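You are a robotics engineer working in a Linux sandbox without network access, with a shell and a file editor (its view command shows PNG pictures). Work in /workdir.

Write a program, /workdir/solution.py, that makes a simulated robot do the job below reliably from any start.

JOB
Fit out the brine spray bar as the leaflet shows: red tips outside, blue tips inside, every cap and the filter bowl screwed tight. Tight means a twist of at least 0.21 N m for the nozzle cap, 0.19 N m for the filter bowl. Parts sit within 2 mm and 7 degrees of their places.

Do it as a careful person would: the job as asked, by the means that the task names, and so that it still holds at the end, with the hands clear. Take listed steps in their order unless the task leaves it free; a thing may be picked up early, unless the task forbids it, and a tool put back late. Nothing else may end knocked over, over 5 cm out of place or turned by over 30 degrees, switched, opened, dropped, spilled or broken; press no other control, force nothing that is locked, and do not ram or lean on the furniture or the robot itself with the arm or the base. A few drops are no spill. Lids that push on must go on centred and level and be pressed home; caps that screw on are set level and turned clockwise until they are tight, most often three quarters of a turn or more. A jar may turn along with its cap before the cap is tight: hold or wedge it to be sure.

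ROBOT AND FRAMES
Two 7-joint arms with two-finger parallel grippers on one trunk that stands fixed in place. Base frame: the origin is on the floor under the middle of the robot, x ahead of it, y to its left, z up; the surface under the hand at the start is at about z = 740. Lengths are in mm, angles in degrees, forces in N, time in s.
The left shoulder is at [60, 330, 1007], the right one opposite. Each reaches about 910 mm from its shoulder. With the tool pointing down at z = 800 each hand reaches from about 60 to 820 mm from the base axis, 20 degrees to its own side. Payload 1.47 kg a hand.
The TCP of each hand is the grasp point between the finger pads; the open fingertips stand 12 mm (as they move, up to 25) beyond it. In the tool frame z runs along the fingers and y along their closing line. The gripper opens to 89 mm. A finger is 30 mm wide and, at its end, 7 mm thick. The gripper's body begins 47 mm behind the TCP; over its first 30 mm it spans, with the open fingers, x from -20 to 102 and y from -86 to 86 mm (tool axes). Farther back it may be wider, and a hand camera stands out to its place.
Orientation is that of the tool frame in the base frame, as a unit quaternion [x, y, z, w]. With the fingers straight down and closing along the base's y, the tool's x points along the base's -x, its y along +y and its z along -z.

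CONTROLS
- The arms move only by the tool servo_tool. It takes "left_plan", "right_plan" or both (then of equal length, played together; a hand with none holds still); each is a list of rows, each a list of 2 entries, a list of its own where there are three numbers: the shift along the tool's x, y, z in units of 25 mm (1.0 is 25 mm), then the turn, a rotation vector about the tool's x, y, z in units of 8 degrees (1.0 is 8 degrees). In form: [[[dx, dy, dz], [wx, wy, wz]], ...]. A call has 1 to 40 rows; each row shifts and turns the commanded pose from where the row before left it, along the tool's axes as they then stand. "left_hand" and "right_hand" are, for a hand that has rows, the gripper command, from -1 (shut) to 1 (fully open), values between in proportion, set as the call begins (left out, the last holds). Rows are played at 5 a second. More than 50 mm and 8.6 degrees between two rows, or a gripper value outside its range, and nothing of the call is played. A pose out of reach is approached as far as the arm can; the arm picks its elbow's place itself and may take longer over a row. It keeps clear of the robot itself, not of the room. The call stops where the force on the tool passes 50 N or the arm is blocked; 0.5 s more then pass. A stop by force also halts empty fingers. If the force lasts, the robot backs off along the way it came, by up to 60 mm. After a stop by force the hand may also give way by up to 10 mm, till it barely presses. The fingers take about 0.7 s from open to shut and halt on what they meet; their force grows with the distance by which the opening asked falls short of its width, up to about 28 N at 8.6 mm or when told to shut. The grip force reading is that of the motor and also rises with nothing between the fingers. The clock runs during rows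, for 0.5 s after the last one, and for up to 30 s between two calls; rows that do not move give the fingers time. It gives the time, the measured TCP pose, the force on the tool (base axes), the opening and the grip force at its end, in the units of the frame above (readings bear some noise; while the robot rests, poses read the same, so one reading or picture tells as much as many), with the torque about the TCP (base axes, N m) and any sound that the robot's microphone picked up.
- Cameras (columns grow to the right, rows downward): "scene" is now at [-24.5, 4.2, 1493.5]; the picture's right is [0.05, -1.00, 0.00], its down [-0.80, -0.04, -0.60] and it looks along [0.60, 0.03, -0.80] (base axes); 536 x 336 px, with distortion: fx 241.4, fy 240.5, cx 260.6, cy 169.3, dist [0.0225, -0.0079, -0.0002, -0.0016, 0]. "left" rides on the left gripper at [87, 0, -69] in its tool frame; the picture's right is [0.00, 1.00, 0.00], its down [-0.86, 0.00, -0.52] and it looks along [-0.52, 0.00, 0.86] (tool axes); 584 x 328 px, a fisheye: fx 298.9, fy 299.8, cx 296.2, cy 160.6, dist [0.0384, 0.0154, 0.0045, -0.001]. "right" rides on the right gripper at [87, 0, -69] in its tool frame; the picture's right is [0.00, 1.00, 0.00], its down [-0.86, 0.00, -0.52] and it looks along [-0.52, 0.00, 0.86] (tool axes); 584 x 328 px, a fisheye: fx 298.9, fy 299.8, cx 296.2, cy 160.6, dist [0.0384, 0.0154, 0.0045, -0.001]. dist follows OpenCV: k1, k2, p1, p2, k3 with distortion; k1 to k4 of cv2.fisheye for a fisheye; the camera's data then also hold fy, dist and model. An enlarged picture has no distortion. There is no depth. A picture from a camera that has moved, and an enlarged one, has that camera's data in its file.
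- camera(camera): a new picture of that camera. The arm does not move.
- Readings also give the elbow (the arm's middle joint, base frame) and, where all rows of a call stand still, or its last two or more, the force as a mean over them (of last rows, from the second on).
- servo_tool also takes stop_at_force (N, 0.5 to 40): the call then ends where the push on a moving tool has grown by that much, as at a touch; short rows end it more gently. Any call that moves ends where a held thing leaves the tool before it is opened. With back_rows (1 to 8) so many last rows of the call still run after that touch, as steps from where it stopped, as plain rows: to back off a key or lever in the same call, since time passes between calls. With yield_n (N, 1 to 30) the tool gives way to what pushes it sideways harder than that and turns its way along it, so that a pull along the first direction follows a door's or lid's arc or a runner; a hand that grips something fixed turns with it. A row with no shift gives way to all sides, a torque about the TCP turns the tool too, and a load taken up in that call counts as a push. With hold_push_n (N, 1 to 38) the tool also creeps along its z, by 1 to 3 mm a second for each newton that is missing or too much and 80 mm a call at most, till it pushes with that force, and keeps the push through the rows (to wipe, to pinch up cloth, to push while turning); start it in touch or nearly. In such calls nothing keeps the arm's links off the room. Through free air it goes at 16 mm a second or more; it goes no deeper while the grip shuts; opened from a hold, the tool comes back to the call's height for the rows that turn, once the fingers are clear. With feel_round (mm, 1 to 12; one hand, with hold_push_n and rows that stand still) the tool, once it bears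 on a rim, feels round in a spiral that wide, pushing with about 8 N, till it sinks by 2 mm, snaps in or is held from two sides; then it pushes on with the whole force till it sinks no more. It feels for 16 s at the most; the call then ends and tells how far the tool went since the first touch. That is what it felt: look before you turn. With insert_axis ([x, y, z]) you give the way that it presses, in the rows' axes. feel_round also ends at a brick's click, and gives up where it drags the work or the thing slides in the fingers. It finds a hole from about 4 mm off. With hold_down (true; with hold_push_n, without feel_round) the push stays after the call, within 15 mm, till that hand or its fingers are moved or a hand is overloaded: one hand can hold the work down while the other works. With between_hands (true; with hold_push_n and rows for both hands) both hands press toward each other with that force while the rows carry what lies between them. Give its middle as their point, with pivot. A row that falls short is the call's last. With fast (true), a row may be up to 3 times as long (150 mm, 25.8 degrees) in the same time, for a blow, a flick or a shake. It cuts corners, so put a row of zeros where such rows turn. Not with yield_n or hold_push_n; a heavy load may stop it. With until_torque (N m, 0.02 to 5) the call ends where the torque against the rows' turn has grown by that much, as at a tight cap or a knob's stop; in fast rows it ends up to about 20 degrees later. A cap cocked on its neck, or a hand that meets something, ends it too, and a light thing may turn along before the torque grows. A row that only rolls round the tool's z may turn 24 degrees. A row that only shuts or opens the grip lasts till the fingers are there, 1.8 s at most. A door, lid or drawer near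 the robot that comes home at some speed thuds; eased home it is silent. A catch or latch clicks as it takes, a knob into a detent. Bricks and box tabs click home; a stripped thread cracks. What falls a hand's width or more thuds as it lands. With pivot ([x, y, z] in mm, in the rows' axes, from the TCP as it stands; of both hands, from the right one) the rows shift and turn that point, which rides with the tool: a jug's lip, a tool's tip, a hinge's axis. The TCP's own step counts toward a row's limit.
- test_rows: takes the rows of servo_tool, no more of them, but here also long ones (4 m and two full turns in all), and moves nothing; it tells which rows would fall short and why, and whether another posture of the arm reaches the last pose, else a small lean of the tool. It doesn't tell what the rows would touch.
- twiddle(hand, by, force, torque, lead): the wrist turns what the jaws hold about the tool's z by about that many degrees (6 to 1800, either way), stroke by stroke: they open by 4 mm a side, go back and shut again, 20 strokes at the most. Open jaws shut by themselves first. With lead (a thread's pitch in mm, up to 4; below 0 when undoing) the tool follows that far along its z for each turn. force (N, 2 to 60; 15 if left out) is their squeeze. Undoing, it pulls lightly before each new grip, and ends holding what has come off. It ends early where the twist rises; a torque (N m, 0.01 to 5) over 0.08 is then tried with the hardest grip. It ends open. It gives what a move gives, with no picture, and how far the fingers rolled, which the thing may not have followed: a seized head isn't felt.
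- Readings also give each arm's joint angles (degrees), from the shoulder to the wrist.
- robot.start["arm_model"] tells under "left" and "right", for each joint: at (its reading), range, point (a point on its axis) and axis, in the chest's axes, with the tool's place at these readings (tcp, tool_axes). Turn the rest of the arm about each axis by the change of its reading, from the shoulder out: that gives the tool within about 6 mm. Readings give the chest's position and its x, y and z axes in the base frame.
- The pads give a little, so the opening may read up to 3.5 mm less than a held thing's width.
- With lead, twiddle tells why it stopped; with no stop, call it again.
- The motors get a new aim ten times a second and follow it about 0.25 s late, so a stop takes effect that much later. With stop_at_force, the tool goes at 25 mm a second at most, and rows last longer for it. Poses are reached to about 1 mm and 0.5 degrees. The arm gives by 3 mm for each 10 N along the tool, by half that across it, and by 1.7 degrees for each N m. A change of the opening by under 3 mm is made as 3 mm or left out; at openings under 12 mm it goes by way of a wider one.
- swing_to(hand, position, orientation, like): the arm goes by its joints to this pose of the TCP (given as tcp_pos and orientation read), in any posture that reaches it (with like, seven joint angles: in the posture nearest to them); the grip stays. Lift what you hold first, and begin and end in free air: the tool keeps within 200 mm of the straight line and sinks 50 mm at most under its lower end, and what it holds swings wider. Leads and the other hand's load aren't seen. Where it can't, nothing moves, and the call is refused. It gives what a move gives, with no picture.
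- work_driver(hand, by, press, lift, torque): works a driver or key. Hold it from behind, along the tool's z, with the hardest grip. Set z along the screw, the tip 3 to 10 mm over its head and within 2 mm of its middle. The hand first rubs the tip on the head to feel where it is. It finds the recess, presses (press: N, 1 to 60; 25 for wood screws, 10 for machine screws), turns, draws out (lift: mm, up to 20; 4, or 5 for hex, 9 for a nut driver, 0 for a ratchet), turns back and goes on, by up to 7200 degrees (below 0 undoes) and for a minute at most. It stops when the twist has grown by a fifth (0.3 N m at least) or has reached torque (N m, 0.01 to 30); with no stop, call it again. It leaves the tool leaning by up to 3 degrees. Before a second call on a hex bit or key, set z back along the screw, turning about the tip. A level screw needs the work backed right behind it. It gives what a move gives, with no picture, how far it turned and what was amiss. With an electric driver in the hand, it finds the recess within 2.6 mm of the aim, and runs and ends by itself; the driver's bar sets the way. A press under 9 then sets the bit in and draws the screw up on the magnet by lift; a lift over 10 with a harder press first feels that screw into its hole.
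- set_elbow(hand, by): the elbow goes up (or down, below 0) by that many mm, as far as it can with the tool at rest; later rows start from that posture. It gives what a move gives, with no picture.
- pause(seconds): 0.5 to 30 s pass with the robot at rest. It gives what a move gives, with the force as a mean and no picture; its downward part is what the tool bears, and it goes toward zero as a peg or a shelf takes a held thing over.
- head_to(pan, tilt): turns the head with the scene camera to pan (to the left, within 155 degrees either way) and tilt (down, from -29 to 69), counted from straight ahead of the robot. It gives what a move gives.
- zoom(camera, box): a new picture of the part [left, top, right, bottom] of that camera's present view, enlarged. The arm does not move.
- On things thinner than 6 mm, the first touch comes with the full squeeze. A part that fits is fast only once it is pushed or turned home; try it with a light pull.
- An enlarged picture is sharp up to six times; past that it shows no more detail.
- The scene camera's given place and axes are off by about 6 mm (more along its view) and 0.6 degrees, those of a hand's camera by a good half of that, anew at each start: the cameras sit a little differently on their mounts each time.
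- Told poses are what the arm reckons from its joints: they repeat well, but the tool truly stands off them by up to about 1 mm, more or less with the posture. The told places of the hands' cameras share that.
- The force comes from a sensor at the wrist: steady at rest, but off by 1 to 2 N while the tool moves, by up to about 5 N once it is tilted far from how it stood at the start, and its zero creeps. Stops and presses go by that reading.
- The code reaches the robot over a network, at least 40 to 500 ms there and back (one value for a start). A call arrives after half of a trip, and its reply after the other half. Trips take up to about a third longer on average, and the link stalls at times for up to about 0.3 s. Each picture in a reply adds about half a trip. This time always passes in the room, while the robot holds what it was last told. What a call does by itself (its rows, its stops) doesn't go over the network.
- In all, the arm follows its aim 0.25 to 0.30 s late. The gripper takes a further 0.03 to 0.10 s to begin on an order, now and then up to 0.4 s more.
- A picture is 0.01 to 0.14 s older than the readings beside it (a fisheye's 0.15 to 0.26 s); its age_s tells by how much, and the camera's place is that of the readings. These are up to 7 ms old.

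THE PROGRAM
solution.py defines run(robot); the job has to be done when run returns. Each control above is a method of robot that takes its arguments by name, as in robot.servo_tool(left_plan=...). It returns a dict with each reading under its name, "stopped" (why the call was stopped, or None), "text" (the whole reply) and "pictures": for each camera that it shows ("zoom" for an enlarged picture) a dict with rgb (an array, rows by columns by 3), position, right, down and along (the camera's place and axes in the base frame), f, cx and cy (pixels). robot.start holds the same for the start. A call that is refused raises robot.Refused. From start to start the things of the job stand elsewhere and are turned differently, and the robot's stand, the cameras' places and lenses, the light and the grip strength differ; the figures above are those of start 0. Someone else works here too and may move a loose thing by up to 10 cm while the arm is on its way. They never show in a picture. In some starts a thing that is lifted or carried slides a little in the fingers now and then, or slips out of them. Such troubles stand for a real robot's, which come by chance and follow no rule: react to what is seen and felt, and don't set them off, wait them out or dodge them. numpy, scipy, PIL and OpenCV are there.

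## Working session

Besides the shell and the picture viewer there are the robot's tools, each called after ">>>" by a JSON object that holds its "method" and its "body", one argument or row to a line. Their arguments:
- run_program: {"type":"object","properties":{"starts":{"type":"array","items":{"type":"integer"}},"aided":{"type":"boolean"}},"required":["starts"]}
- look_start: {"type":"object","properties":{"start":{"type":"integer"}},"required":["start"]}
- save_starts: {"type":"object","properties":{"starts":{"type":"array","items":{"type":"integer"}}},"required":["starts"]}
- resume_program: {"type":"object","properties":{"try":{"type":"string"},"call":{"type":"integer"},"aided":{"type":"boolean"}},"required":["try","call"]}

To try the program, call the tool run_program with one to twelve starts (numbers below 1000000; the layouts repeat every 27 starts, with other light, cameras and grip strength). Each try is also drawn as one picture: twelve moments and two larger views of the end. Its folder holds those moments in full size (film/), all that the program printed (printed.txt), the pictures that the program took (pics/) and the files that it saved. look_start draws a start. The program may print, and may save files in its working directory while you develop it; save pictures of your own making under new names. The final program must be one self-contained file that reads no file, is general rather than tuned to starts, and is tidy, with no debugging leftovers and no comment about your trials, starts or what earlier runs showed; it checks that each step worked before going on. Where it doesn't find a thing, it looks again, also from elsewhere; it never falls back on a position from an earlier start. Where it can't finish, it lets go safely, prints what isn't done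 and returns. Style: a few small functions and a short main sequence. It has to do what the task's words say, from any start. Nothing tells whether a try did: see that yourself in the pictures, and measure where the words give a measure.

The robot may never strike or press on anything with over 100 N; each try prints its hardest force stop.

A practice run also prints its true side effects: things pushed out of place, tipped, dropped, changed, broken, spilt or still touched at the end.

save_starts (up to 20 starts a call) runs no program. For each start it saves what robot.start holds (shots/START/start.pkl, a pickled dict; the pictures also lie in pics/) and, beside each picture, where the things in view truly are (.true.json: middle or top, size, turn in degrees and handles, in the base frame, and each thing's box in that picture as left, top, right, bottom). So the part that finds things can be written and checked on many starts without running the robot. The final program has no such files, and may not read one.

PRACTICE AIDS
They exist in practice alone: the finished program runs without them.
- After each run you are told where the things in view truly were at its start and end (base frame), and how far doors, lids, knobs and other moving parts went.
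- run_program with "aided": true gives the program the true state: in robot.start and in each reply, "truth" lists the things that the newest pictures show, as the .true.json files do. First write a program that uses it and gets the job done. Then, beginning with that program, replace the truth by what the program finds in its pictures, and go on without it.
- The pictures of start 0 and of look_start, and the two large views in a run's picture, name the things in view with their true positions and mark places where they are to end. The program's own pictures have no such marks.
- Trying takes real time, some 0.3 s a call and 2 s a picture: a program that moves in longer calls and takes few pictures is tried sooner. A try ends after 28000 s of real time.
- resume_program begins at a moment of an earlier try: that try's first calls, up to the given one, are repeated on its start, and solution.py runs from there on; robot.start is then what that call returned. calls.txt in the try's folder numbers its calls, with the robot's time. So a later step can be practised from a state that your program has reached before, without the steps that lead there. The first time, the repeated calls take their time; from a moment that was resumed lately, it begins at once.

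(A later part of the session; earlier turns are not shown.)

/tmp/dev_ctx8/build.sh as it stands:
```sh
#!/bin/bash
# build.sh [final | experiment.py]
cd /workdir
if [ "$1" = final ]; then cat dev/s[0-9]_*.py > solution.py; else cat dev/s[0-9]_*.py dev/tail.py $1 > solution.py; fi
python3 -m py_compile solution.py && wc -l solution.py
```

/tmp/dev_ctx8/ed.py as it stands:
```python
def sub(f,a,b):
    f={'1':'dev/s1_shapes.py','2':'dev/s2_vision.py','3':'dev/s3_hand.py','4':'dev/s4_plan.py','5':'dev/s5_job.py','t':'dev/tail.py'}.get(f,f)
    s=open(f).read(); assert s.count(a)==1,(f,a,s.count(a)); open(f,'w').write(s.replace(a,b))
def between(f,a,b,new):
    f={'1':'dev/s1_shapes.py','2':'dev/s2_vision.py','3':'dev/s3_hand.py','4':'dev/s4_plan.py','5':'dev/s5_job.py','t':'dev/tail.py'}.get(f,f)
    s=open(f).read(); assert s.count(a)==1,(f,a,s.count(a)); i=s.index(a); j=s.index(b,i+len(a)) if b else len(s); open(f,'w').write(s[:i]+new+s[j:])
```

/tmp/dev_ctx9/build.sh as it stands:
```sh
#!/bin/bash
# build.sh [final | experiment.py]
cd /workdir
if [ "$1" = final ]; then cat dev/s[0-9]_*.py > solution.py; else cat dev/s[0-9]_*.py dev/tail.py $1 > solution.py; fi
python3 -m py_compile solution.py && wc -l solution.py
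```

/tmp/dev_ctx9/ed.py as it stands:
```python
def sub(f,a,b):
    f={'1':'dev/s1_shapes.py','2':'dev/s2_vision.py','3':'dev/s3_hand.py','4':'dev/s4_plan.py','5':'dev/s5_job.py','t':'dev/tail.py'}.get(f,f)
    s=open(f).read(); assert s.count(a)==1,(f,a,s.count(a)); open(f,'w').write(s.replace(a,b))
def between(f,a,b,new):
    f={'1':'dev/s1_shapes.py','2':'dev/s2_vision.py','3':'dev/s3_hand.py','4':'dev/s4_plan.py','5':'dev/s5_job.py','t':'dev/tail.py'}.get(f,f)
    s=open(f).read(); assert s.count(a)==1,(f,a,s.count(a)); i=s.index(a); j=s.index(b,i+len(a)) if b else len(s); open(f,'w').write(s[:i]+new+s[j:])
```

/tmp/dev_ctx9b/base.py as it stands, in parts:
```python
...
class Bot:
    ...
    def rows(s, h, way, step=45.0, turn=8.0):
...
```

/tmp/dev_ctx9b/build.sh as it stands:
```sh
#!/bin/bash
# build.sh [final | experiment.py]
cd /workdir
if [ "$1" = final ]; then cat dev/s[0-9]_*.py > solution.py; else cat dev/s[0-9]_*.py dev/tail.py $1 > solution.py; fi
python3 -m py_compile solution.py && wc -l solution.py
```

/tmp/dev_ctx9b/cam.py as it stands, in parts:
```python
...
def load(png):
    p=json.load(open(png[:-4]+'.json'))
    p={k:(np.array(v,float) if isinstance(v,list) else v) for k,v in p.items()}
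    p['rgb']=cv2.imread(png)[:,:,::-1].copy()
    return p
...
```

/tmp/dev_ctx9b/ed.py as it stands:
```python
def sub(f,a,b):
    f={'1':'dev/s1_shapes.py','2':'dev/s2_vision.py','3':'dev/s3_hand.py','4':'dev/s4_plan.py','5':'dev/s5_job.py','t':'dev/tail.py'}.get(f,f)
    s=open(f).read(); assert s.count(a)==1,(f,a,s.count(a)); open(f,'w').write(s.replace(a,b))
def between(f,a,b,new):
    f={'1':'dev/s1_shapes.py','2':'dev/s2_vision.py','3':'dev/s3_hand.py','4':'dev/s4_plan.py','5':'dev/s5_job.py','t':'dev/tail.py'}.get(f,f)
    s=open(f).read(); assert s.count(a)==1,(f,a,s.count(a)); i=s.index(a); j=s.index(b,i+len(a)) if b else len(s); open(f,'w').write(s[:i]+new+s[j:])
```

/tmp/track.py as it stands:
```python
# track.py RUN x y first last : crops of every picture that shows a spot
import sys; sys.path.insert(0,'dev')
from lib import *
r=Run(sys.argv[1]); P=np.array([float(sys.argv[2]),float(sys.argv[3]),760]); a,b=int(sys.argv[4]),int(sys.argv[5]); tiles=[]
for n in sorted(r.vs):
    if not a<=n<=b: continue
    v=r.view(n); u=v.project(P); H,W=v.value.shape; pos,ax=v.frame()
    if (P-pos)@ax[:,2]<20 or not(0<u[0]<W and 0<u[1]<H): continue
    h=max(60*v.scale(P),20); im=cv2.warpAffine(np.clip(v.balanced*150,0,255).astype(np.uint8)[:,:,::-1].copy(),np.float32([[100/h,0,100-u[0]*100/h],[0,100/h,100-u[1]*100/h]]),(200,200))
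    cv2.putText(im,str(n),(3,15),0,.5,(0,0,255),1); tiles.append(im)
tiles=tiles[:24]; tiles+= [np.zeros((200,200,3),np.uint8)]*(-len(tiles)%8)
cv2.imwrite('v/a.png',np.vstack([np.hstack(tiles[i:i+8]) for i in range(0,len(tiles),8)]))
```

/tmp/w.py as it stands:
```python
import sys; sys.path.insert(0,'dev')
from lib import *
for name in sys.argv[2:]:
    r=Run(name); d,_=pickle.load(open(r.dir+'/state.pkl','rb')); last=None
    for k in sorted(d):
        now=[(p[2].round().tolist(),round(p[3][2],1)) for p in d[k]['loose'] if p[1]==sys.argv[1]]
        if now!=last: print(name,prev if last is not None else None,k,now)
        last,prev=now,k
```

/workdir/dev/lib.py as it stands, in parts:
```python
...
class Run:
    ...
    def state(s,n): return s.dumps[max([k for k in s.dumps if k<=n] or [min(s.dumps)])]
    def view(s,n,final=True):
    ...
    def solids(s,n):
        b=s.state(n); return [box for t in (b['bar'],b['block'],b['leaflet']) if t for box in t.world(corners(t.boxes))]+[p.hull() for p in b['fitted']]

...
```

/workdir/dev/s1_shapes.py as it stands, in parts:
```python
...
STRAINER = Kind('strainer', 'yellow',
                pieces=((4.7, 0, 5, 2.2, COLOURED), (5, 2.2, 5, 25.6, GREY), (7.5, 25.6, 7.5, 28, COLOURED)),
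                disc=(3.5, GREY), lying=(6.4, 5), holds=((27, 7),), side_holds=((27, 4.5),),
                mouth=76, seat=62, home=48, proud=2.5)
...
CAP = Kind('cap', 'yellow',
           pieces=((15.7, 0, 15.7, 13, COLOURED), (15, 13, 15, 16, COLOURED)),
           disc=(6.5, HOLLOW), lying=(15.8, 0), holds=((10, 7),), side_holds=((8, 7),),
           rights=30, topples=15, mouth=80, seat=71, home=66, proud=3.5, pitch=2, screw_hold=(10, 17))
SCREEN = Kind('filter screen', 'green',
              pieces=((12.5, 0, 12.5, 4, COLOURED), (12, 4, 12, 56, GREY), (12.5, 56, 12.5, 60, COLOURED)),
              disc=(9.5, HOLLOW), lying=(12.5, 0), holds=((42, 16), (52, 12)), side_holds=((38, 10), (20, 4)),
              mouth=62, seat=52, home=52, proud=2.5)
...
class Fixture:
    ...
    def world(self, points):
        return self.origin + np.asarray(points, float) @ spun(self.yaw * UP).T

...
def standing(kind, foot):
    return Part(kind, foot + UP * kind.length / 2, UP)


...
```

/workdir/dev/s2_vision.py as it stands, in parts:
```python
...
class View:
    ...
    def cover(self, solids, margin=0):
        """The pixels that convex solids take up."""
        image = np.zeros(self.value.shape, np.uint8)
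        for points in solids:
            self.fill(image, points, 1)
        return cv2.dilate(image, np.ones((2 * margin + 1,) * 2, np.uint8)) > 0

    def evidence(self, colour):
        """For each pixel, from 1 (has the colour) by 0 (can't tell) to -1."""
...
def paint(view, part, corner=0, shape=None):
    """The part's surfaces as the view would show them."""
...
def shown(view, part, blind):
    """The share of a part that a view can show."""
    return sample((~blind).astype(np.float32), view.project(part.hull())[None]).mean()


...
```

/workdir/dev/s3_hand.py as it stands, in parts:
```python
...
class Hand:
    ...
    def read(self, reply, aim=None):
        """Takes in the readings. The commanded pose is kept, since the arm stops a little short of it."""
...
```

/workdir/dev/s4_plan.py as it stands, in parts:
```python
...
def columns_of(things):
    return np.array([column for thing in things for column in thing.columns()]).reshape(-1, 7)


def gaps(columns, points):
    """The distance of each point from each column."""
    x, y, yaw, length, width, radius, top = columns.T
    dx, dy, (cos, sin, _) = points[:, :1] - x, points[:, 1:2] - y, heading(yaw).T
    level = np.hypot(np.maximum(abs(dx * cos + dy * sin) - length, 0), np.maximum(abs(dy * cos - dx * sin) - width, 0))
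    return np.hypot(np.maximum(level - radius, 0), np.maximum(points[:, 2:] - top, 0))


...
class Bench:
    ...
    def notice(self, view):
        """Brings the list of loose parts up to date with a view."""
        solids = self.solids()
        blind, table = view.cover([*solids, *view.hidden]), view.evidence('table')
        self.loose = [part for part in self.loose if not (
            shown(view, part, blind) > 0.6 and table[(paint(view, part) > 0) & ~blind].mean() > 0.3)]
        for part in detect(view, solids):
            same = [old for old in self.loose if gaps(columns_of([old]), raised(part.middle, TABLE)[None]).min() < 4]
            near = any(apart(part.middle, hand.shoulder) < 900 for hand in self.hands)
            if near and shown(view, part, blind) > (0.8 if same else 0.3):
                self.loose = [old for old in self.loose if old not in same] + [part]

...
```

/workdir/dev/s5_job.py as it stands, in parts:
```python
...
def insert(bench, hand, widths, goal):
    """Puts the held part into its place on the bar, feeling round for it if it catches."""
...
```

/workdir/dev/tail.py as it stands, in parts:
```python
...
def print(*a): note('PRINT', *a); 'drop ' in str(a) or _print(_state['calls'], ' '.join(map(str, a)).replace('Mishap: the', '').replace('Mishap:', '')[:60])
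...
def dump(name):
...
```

View /workdir/v/a.png

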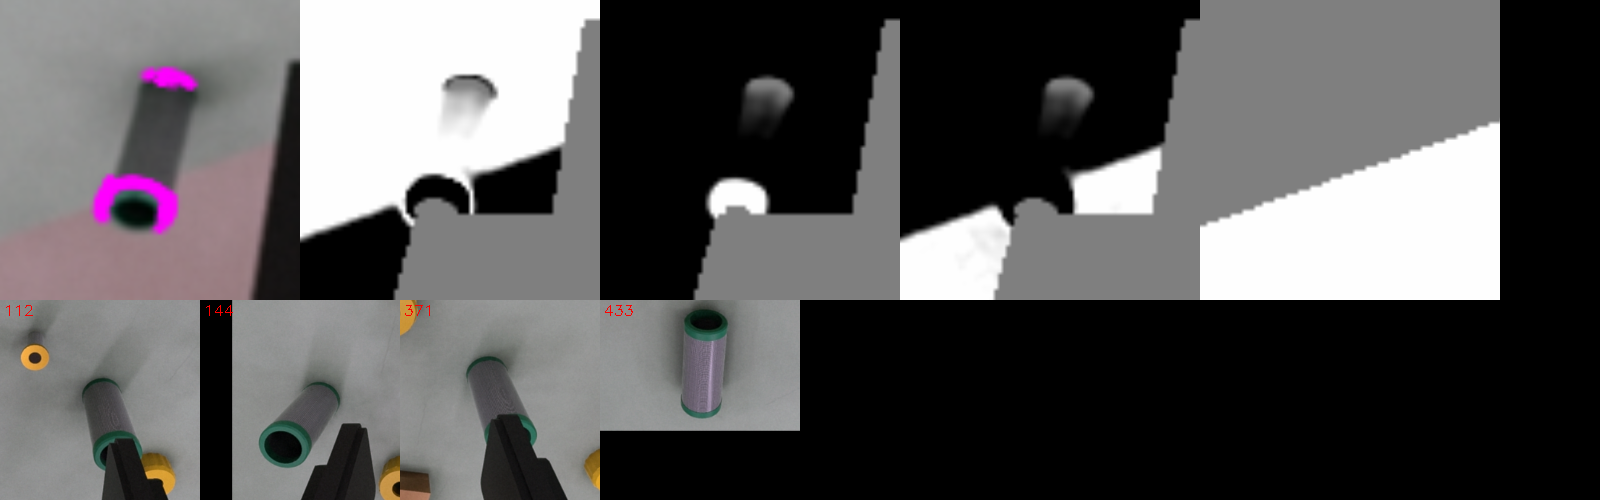

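```bash
cd /workdir && export OMP_NUM_THREADS=1 && sed -n 40,60p dev/lib.py; cat > /tmp/st.py <<'E'
import sys; sys.path.insert(0,'dev')
from lib import *
import os
out=[]
for dn in sorted(glob.glob('runs/03[6-9]_*')+glob.glob('runs/04[0146]_*')):
    if not os.path.exists(dn+'/state.pkl'): continue
    d,_=pickle.load(open(dn+'/state.pkl','rb')); s=''
    for name in ('filter screen','filter bowl'):
        seq=''
        for k in sorted(d):
            if any(p[1]==name for p in d[k].get('fitted',[])): break
            ps=[p for p in d[k]['loose'] if p[1]==name]
            c='-' if not ps else ''.join('S' if abs(p[3][2])>.9 else 'l' for p in ps)
            if not seq.endswith(' '+c): seq+=' '+c
        s+=' |'+seq
    if '-' in s or 'S l' in s.split('|')[1]: print(dn[5:],s)
E
python3 /tmp/st.py
```

```text
            m=s.last['hands'][side]['mount']
        if len(pos)>1: tints=[pos[1]]*5
        else: tints=[TABLE_TONES]; table_tones(tones(p['rgb']),tints)
        v=View(p,m,tints,hid); v.n=n; v.rgb=p['rgb'].astype(np.float32); return v
    def solids(s,n):
        b=s.state(n); return [box for t in (b['bar'],b['block'],b['leaflet']) if t for box in t.world(corners(t.boxes))]+[p.hull() for p in b['fitted']]

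_cf = cheapest_first
def cheapest_first(*a):
    for total, r in _cf(*a):
        if isinstance(r, tuple) and isinstance(r[0], Grasp): r[0].total = total
        yield total, r
038_start46  | S - S | l S
038_start70  | S Sl S | l S - S l S
039_start55  | S - S | l
040_start70  | S Sl S | l - l S - S - S l
041_start84  | - S SS S | l - l S
046_start95  | S - l | l S
046_start96  | S - | l S
046_start99  | S l | l S
```

```bash
cd /workdir && export OMP_NUM_THREADS=1 && cat > /tmp/st2.py <<'E'
import sys,re; sys.path.insert(0,'dev')
from lib import *
rng=np.random.default_rng(0); rows=[]
names=sorted(glob.glob('runs/04[0146]_*')+glob.glob('runs/039_*'))[int(sys.argv[1])::2]
for dn in names:
    r=Run(dn[5:]); log=open(dn+'/log.txt').read(); ns=sorted({int(x) for x in re.findall(r'detect V(\d+)',log)}); first=min(r.dumps)
    for n in [n for n in ns if n<900][:40]:
        s=r.state(n-1); v=r.view(n); blind=v.cover([*r.solids(n-1),*v.hidden]); t=v.evidence('table'); bare=np.minimum(t,-v.evidence('dim')); lit=np.minimum(t,np.clip((v.value+.45)/.1,-1,1))
        cols=columns_of(s['loose']+[x for x in (s['bar'],s['block'],s['leaflet']) if x])
        ghosts=[standing(k,p) for k,p in zip((SCREEN,CAP,STRAINER)*3,s['bar'].world(rng.uniform([-150,-200,0],[450,60,0],(9,3)))) if gaps(cols,p[None]).min()>25]
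        for ghost,ps in ((0,s['loose']),(1,ghosts)):
            for p in ps:
                if shown(v,p,blind)>.6:
                    m=(paint(v,p)>0)&~blind
                    if m.any(): rows.append((dn[5:],n,ghost,p.kind.name,t[m].mean(),bare[m].mean(),lit[m].mean(),np.median(v.value[m])))
pickle.dump(rows,open(f'/tmp/rows{sys.argv[1]}.pkl','wb'))
E
(python3 /tmp/st2.py 0 & python3 /tmp/st2.py 1; wait); cat > /tmp/st3.py <<'E'
import pickle,numpy as np
R=pickle.load(open('/tmp/rows0.pkl','rb'))+pickle.load(open('/tmp/rows1.pkl','rb'))
np.set_printoptions(precision=2,suppress=True,linewidth=200)
for g in (0,1):
    for k in sorted({r[3] for r in R}):
        A=np.array([r[4:] for r in R if r[2]==g and r[3]==k and (g==0 or r[4]>.3)])
        if len(A): print(g,k,len(A),'share>0.3:',(A[:,:3]>.3).mean(0),'value pct',np.percentile(A[:,3],[1,5,50,95,99]))
print([(r[0],r[1],np.round(r[4:],2).tolist()) for r in R if r[2]==0 and r[3]=='filter screen' and r[4]>.2])
E
python3 /tmp/st3.py
```

```text
0 blue tip 551 share>0.3: [0.03 0.03 0.03] value pct [-0.64 -0.53 -0.33 -0.06  0.04]
0 cap 1062 share>0.3: [0.01 0.01 0.01] value pct [-0.31 -0.21  0.11  0.26  0.34]
0 filter bowl 362 share>0.3: [0.04 0.03 0.04] value pct [-0.22 -0.07  0.17  0.29  0.32]
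0 filter screen 319 share>0.3: [0.07 0.01 0.01] value pct [-1.15 -0.99 -0.69 -0.42 -0.23]
0 red tip 439 share>0.3: [0.04 0.04 0.04] value pct [-0.52 -0.43 -0.24 -0.04  0.08]
0 strainer 711 share>0.3: [0.07 0.05 0.05] value pct [-0.68 -0.56 -0.22  0.23  0.35]
1 cap 508 share>0.3: [1. 1. 1.] value pct [-0.22 -0.12  0.03  0.13  0.19]
1 filter screen 430 share>0.3: [1.   0.99 1.  ] value pct [-0.19 -0.12  0.03  0.13  0.17]
1 strainer 446 share>0.3: [1.   0.99 1.  ] value pct [-0.17 -0.12  0.03  0.12  0.18]
[('039_start33', 322, [0.20999999344348907, -0.9399999976158142, -0.9100000262260437, -0.8799999952316284]), ('039_start58', 25, [0.20999999344348907, -0.9599999785423279, -0.8999999761581421, -0.699999988079071]), ('040_start55', 766, [0.25999999046325684, -1.0, -1.0, -0.75]), ('040_start63', 24, [0.3499999940395355, -0.5299999713897705, -0.49000000953674316, -0.699999988079071]), ('040_start63', 27, [0.2800000011920929, -0.5799999833106995, -0.5299999713897705, -0.6800000071525574]), ('040_start63', 144, [0.23999999463558197, -0.7599999904632568, -0.7300000190734863, -0.7900000214576721]), ('040_start63', 305, [0.25999999046325684, -0.7599999904632568, -0.7200000286102295, -0.7300000190734863]), ('040_start63', 313, [0.2199999988079071, -0.8799999952316284, -0.8100000023841858, -0.699999988079071]), ('040_start63', 316, [0.27000001072883606, -0.8500000238418579, -0.7699999809265137, -0.6600000262260437]), ('040_start63', 736, [0.23999999463558197, -0.7699999809265137, -0.75, -0.7200000286102295]), ('040_start65', 192, [0.5299999713897705, -0.8799999952316284, -0.7799999713897705, -0.7200000286102295]), ('044_start87', 202, [0.4099999964237213, -0.9300000071525574, -0.8799999952316284, -0.800000011920929]), ('044_start87', 378, [0.3499999940395355, -0.8199999928474426, -0.7699999809265137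, -0.8399999737739563]), ('044_start87', 410, [0.20000000298023224, -0.7900000214576721, -0.7599999904632568, -0.8700000047683716]), ('044_start87', 569, [0.23999999463558197, -0.9599999785423279, -0.9200000166893005, -0.7799999713897705]), ('044_start89', 26, [0.36000001430511475, -0.8500000238418579, -0.7799999713897705, -0.7300000190734863]), ('044_start89', 34, [0.20999999344348907, -0.7599999904632568, -0.6499999761581421, -0.5899999737739563]), ('046_start100', 27, [0.2199999988079071, -0.8799999952316284, -0.8199999928474426, -0.6600000262260437]), ('046_start100', 458, [0.5099999904632568, -0.9399999976158142, -0.9200000166893005, -0.7599999904632568]), ('046_start96', 288, [0.38999998569488525, -0.8399999737739563, -0.7599999904632568, -0.6700000166893005]), ('039_start59', 23, [0.3499999940395355, -0.6700000166893005, -0.6000000238418579, -0.6800000071525574]), ('039_start59', 26, [0.3499999940395355, -0.6100000143051147, -0.550000011920929, -0.6299999952316284]), ('039_start59', 31, [0.23999999463558197, -0.8299999833106995, -0.7799999713897705, -0.699999988079071]), ('039_start59', 239, [0.3199999928474426, -0.7200000286102295, -0.6800000071525574, -0.8199999928474426]), ('039_start59', 273, [0.2800000011920929, -0.8399999737739563, -0.7900000214576721, -0.7200000286102295]), ('039_start59', 276, [0.23000000417232513, -0.8199999928474426, -0.7599999904632568, -0.7099999785423279]), ('039_start59', 281, [0.3400000035762787, -0.7799999713897705, -0.7099999785423279, -0.6899999976158142]), ('039_start59', 284, [0.33000001311302185, -0.7599999904632568, -0.6899999976158142, -0.6600000262260437]), ('039_start59', 355, [0.4699999988079071, -0.8700000047683716, -0.8299999833106995, -0.7099999785423279]), ('039_start59', 709, [0.20999999344348907, -0.7699999809265137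, -0.699999988079071, -0.6200000047683716]), ('040_start61', 658, [0.25, -0.7200000286102295, -0.6399999856948853, -0.6600000262260437]), ('040_start70', 735, [0.2800000011920929, -0.8600000143051147, -0.8199999928474426, -0.800000011920929]), ('041_start69', 23, [0.23000000417232513, -0.8999999761581421, -0.8500000238418579, -0.6700000166893005]), ('041_start73', 23, [0.2199999988079071, -0.8700000047683716, -0.8299999833106995, -0.7200000286102295]), ('041_start73', 26, [0.23999999463558197, -0.8600000143051147, -0.8100000023841858, -0.6800000071525574]), ('041_start73', 391, [0.20000000298023224, -0.9700000286102295, -0.949999988079071, -0.7900000214576721]), ('041_start82', 811, [0.3499999940395355, -0.9900000095367432, -0.9599999785423279, -0.6899999976158142]), ('044_start86', 25, [0.36000001430511475, -0.7900000214576721, -0.7300000190734863, -0.6899999976158142]), ('044_start86', 28, [0.28999999165534973, -0.8399999737739563, -0.75, -0.6499999761581421]), ('044_start86', 33, [0.27000001072883606, -0.7900000214576721, -0.7400000095367432, -0.6800000071525574]), ('044_start86', 36, [0.28999999165534973, -0.8299999833106995, -0.7799999713897705, -0.6399999856948853]), ('044_start86', 656, [0.25999999046325684, -0.8500000238418579, -0.7400000095367432, -0.6100000143051147]), ('044_start88', 470, [0.3400000035762787, -0.8299999833106995, -0.7400000095367432, -0.6700000166893005]), ('044_start90', 25, [0.20999999344348907, -0.8700000047683716, -0.8100000023841858, -0.7200000286102295]), ('044_start90', 587, [0.2199999988079071, -0.8600000143051147, -0.7799999713897705, -0.6700000166893005]), ('044_start90', 590, [0.25, -0.8399999737739563, -0.75, -0.6499999761581421]), ('044_start92', 653, [0.23000000417232513, -0.9700000286102295, -0.9300000071525574, -0.7599999904632568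]), ('046_start93', 76, [0.3199999928474426, -0.8399999737739563, -0.5600000023841858, -0.5099999904632568]), ('046_start95', 112, [0.28999999165534973, -0.8899999856948853, -0.8100000023841858, -0.7200000286102295]), ('046_start95', 371, [0.41999998688697815, -0.8100000023841858, -0.7300000190734863, -0.6299999952316284]), ('046_start97', 276, [0.27000001072883606, -0.9599999785423279, -0.8799999952316284, -0.699999988079071]), ('046_start99', 643, [0.7200000286102295, 0.1899999976158142, 0.3499999940395355, -0.23000000417232513]), ('046_start99', 651, [0.5, 0.07000000029802322, 0.18000000715255737, -0.23000000417232513]), ('046_start99', 708, [0.9800000190734863, 0.8500000238418579, 0.8799999952316284, -0.009999999776482582]), ('046_start99', 715, [1.0, 0.9800000190734863, 1.0, 0.009999999776482582])]
```

```bash
cd /workdir && export OMP_NUM_THREADS=1 && W=230 dev/lg 046_start99 612 660 "inspect|move ->|place_fix" | head -24; python3 /tmp/w.py 'filter screen' 046_start99 041_start84; rm -f v/a.png;  python3 /tmp/track.py 046_start99 569 -180 240 730
```

```text
 613 1131 stopped: in row 3 (right hand): the torque grew by the amount asked; the com 
 613 1131 move -> True at [600.6 -265.2 823.9 203.1 0. 0.2] w31.6 F[-1.4, 1.4, -0.5] Tz-0.05 q[7, 24, 0, 110, 0, 46, -16] e1253 
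 616 1134 refine V616 <cap [599.95, -265.42, 814.0] t0.0 b0 s0.00> -> <cap [600.09, -265.49, 814.0] t1.6 b-74 s0.93> 
 616 1134 <screw -> True 
 616 1134 > work (stand up, filter bowl, None)
 617 1134 choose_grasp <filter bowl [373.73, 6.15, 765.4] t94.0 b85 s0.47> None -> (G[right [374.9 19.2 770. 265. 0. -30. ] rel217 (65, 47) held[-9. 0. 10.5] c12], Goal[[400.2 -188.9] None 0]) (2.1s)
 618 1138 > look_at right [374.9 19.2 770. 265. 0. -30. ] <filter bowl [373.73, 6.15, 765.4] t94.0 b85 s0.47>
 621 1142 detect V621 -> (<filter bowl [374.81, 4.78, 765.41] t94.0 b81 s0.91>) 
 621 1142 <look_at -> <filter bowl [374.81, 4.78, 765.41] t94.0 b81 s0.91> 
 622 1142 choose_grasp <filter bowl [374.81, 4.78, 765.41] t94.0 b81 s0.91> None -> (G[right [376.8 17.7 770. 261.3 0. -30. ] rel214 (65, 47) held[-9. 0. 10.5] c12], Goal[[400.2 -188.9] None 0]) (1.6s)
 622 1142 > take G[right [376.8 17.7 770. 261.3 0. -30. ] rel214 (65, 47) held[-9. 0. 10.5] c12]
 628 1155 refine V628 <filter bowl [374.81, 4.78, 765.41] t94.0 b81 s0.91> -> <filter bowl [373.59, 3.91, 765.41] t94.0 b83 s0.62> 
 628 1155 refine V628 <filter bowl [373.59, 3.91, 765.41] t94.0 b83 s0.62> -> <filter bowl [373.39, 3.67, 765.5] t94.0 b83 s0.72> 
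 632 1158 settle [375.6 16.8 770. 261.3 0. -30. ] -> None at [375.3 16.5 770. 261.6 -0.1 -29.6] w65.3 F[-1.6, 0.2, -0.1] Tz0.12 q[39, 37, 17, 100, -24, 74, -13] e1210 
 633 1160 grip 0 -> None w0.0 gf21.4 
 635 1163 ! take Trouble('the fingers did not shut on the filter bowl')
 635 1163 ! work Trouble('the fingers did not shut on the filter bowl')
 635 1163 PRINT Mishap: the fingers did not shut on the filter bowl.
 635 1163 > recover 
 637 1170 park right -> None at [214.4 -620.2 1050.1 151.5 0. 0. ] w65.3 F[-0.5, 0.9, -1.0] Tz0.0 q[-24, -34, -28, 130, -16, 81, -18] e1275 
 637 1170 > take_stock 
 645 1187 park left -> None at [281.3 575.3 1049.7 227.9 -0.1 0.2] w0.0 F[-0.2, 0.3, 0.1] Tz0.02 q[-16, -33, -24, 130, -13, 80, 13] e1279 
 651 1197 detect V640 -> (<filter bowl [379.98, -67.74, 765.4] t94.0 b-104 s0.61>) 
 651 1197 detect V643 -> (<filter screen [531.88, -174.72, 752.5] t90.0 b-4 s0.80>, <filter bowl [381.93, -61.01, 765.4] t94.0 b94 s0.70>) 
046_start99 None 107 [([569.0, -178.0, 770.0], np.float64(1.0))]
046_start99 622 651 [([531.0, -174.0, 752.0], np.float64(0.0))]
046_start99 685 690 [([530.0, -175.0, 752.0], np.float64(0.0))]
046_start99 690 715 [([399.0, -104.0, 752.0], np.float64(0.0))]
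046_start99 716 720 [([400.0, -102.0, 752.0], np.float64(0.0))]
046_start99 720 748 []
041_start84 None 106 []
041_start84 107 112 [([561.0, 88.0, 770.0], np.float64(1.0))]
041_start84 273 322 [([562.0, 93.0, 770.0], np.float64(1.0))]
041_start84 393 443 [([563.0, 92.0, 770.0], np.float64(1.0))]
041_start84 627 632 [([562.0, 92.0, 770.0], np.float64(1.0))]
041_start84 822 854 [([561.0, 91.0, 770.0], np.float64(1.0))]
041_start84 904 908 [([561.0, 91.0, 770.0], np.float64(1.0)), ([566.0, 110.0, 770.0], np.float64(1.0))]
041_start84 938 944 [([562.0, 92.0, 770.0], np.float64(1.0))]
041_start84 944 970 []
```

View /workdir/v/a.png

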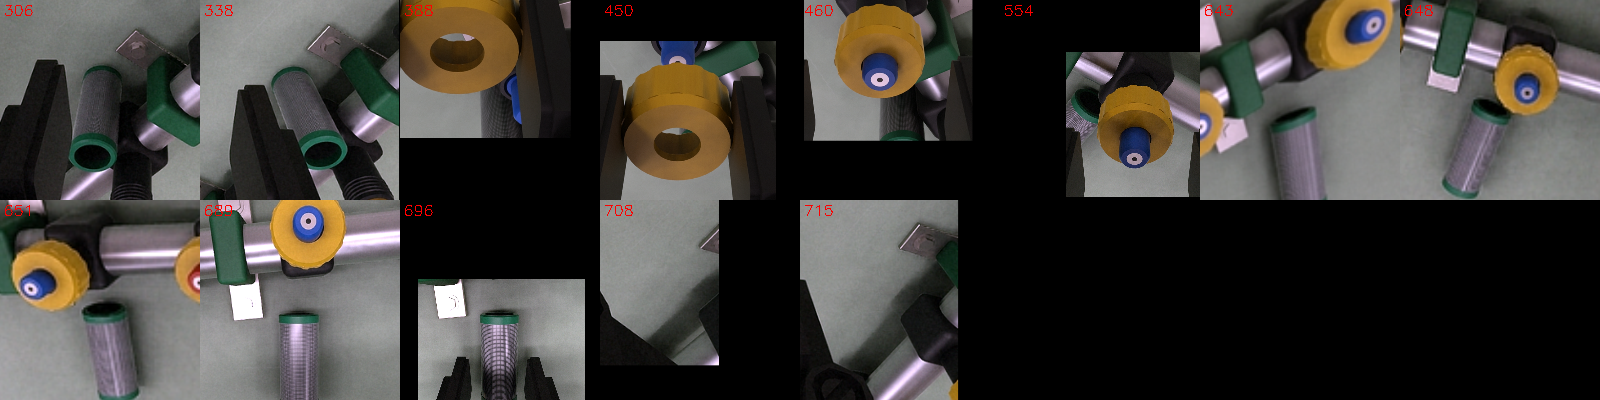

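```bash
cd /workdir && for f in runs/0*/solution.py; do echo "$(dirname $f | cut -c6-8) $(grep -o 'screw_hold=([0-9., ]*)' $f | tr '\n' ' ')"; done | uniq -f1; grep -n "screw\|fingertip" dev/x[1-5].py dev/e*.py dev/m*.py 2>/dev/null | head -12 | cut -c1-200; W=200 dev/lg 046_start99 520 556 "refine" | cut -c1-170
```

```text
002 
023 screw_hold=(10, 17) screw_hold=(11, 7) 
045 
046 screw_hold=(10, 17) screw_hold=(11, 7) 
dev/e7.py:9:    P=np.array([*xy,zt+fingertip(w)])
dev/e7.py:26:        h.move((N+D+Z*(fingertip(15)+1),),step=2,stop_at_force=3); brief(h,f'strainer in {dx} {dy}')
dev/exp.py:9:    P=np.array([*xy,zt+fingertip(w)])
dev/mot.py:15:def fingertip(width):
 520 914 feel [600. -184.4 836.6 270. 0. -0.2] -> False at [599.9 -184.8 838.2 270.2 -0. -0.2] w32.0 F[-2.6, 0.6, 3.3] Tz-0.01 q[-23, 33, 44, 104, -28, 54, -57] e1231 
 523 917 inspect right cap 255 -> True 
 523 917 > work (tighten, cap, 255)
 523 917 > screw cap 255
 527 924 elbow [-31, 34, 55, 102, -32, 61, -110] e1233 -> at [600.2 -185.5 878.9 325.1 0.1 -0.1] w40.0 F[-0.3, 1.8, -0.6] Tz0.0 q[-6, 24, 24, 103, -11, 56, -123] e1256
 528 927 feel [600.2 -185.5 828.7 325. 0. 0. ] -> False at [600.2 -185.3 828.5 325.2 0.1 -0.1] w40.0 F[-0.2, 1.5, -0.5] Tz0.01 q[-5, 28, 23, 106, -14, 49, -121] e1243 
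 531 938 move -> False at [600. -185.2 827. 65.2 -0.3 -0.1] w31.6 F[0.5, 1.6, -2.2] Tz-0.03 q[36, 28, -24, 106, 14, 49, 120] e1242 
 535 957 move -> False at [599.9 -185.5 826.4 65.3 0.3 -0.2] w31.6 F[0.7, 2.1, -2.8] Tz-0.01 q[35, 28, -23, 105, 15, 49, 120] e1242 
 539 976 move -> False at [599.7 -185.5 826.5 64.5 -0.1 -0.1] w31.6 F[-2.3, 0.7, 3.6] Tz0.03 q[36, 28, -24, 106, 15, 49, 121] e1242 
 543 992 stopped: in row 16 (right hand): the torque grew by the amount asked; the co 
 543 992 move -> True at [599.9 -185.3 824. 212.2 0.1 0.2] w31.6 F[-1.0, 1.7, -0.7] Tz-0.05 q[12, 26, 4, 106, -2, 47, -16] e1246 
 547 997 stopped: in row 3 (right hand): the torque grew by the amount asked; the com 
 547 997 move -> True at [599.9 -185.3 824.1 209.5 0.2 -0.1] w31.6 F[-1.1, 2.2, -0.5] Tz-0.07 q[12, 27, 4, 106, -2, 47, -13] e1246 
 551 1002 stopped: in row 3 (right hand): the torque grew by the amount asked; the com 
 551 1002 move -> True at [599.9 -185.4 824.1 211.8 0.1 -0. ] w31.6 F[-0.7, 1.6, -0.6] Tz-0.06 q[11, 27, 4, 106, -2, 48, -15] e1245 
 554 1005 inspect right cap 255 -> True 
 554 1005 <screw -> True 
 554 1005 > work (fit, cap, 335)
 555 1005 choose_grasp <cap [525.99, -368.97, 748.01] t0.0 b20 s1.00> 335 -> (G[right [526. -369. 767.7 209.9 0. 0. ] rel215 (43, 31) held[-0. -0. 19.7] c2], Goal[[600. -
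 556 1007 > look_at right [526. -369. 767.7 209.9 0. 0. ] <cap [525.99, -368.97, 748.01] t0.0 b20 s1.00>
```

```bash
cd /workdir && export OMP_NUM_THREADS=1 && python3 - <<'E'
import sys; sys.path.insert(0,'dev')
from ed import *
sub('4','''        blind, table = view.cover([*solids, *view.hidden]), view.evidence('table')
        self.loose = [part for part in self.loose if not (
            shown(view, part, blind) > 0.6 and table[(paint(view, part) > 0) & ~blind].mean() > 0.3)]
''','''        blind = view.cover([*solids, *view.hidden])
        bare = np.minimum(view.evidence('table'), -view.evidence('dim'))   # Mesh has the table's hue, but is darker.
        self.loose = [part for part in self.loose if not (
            shown(view, part, blind) > 0.6 and bare[(paint(view, part) > 0) & ~blind].mean() > 0.3)]
''')
sub('1','screw_hold=(10, 17)','screw_hold=(10, 13)')
E
dev/build.sh; W=250 dev/lg 046_start98 255 292 "refine|inspect|detect" | head -30;  W=250 dev/lg 046_start93 172 190 | head -14
```

```text
1650 solution.py
 262 501 settle [349.4 83.9 785.1 240. 0. 0. ] -> None at [349.6 83.6 785.2 240.1 0.2 0. ] w27.1 F[0.5, 0.5, 0.0] Tz0.01 q[-64, -14, 108, 147, 27, 32, 81] e1287 
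 263 502 grip 0 -> None w14.7 gf28.4 
 265 505 > set_down left (27, 15) Goal[[630. -30.2] None 0]
 268 514 elbow [-123, -58, 136, 65, 39, 70, 65] e1130 -> at [629.8 -31.3 826. 229.8 0.3 -0.1] w14.7 F[0.9, 0.5, -0.2] Tz0.02 q[-143, -50, 173, 67, 6, 63, 79] e1157
 269 514 examine_load -> None <strainer [0.64, -0.15, 31.12] t178.8 b92 s0.97>[-0.001, 0.021, -1.0] 
 272 518 feel [629.2 -30.3 791.1 230. 1.2 -0. ] -> False at [629.3 -31.2 791.3 229.8 1.3 0. ] w14.7 F[0.7, 0.1, -0.5] Tz0.01 q[-135, -53, 160, 70, 19, 59, 73] e1145 
 273 520 stopped: in row 7 (left hand): the force on the tool changed by as much as w 
 273 520 feel [629.2 -30.3 781.1 230. 1.2 -0. ] -> True at [629.6 -31.6 785.4 229.8 1.3 0. ] w14.7 F[0.6, 0.1, -0.1] Tz0.01 q[-131, -55, 153, 70, 26, 60, 70] e1136 
 275 523 > look_at left [629.2 -30.3 785.1 230. 1.2 -0. ] <strainer [630.44, -31.45, 754.28] t0.1 b-180 s0.97>
 278 526 <look_at -> <strainer [630.94, -30.09, 754.0] t0.0 b-143 s0.92> 
 278 526 > work (fit, strainer, 335)
 281 535 ! unfold Refused('it found no way there; nothing moved')
 281 535 ! park Refused('it found no way there; nothing moved')
 281 535 ! choose_grasp Refused('it found no way there; nothing moved')
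 281 535 ! work Refused('it found no way there; nothing moved')
 281 535 PRINT Mishap: it found no way there; nothing moved.
 281 535 > recover 
 284 542 unfold -> None at [284. 571.8 1050. 227. -0.3 -0. ] w27.1 F[0.7, 0.1, -0.3] Tz0.01 q[-44, -29, -2, 131, -1, 79, 1] e1288 
 284 542 park left -> None at [284. 571.8 1050. 227. -0.3 -0. ] w27.1 F[0.7, 0.1, -0.3] Tz0.01 q[-44, -29, -2, 131, -1, 79, 1] e1288 
 173 296 detect V173 -> (<cap [689.87, -188.62, 748.0] t0.0 b-17 s1.00>, <cap [658.81, -136.54, 748.0] t0.0 b11 s0.99>) 
 173 296 <look_at -> <strainer [687.09, -138.65, 754.0] t0.0 b0 s0.65> 
 174 296 choose_grasp <strainer [687.09, -138.65, 754.0] t0.0 b0 s0.65> 335 -> (G[right [693.1 -139.1 785.1 175.2 0. 0. ] rel158 (27, 15) held[-6. 0. 31.1] c4], Goal[[449.9 -611.2] 335 0.0]) (1.1s)
 174 296 > take G[right [693.1 -139.1 785.1 175.2 0. 0. ] rel158 (27, 15) held[-6. 0. 31.1] c4]
 179 307 refine V179 <strainer [687.09, -138.65, 754.0] t0.0 b0 s0.65> -> <strainer [687.73, -141.25, 754.0] t0.0 b-55 s0.14> 
 179 307 likeness -> 0.53 
 179 307 refine V179 <strainer [687.73, -141.25, 754.0] t0.0 b-55 s0.14> -> <strainer [687.79, -141.38, 754.1] t0.0 b-52 s0.16> 
 183 311 settle [693.7 -141.7 785.1 175.2 0. 0. ] -> None at [693.4 -141.7 785.4 175.4 0.5 0.1] w26.5 F[0.2, 0.0, 0.5] Tz0.0 q[-5, 55, 34, 73, -32, 62, 37] e1139 
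 184 312 grip 0 -> None w0.0 gf23.2 
 186 315 ! take Trouble('the fingers did not shut on the strainer')
 186 315 ! work Trouble('the fingers did not shut on the strainer')
 186 315 PRINT Mishap: the fingers did not shut on the strainer.
 186 315 > recover 
 188 324 park right -> None at [52.3 -658.2 1049. 67.2 -0.1 -0.1] w26.9 F[0.1, -0.1, 0.3] Tz0.0 q[-90, -29, -1, 131, 0, 79, 22] e1288 
```

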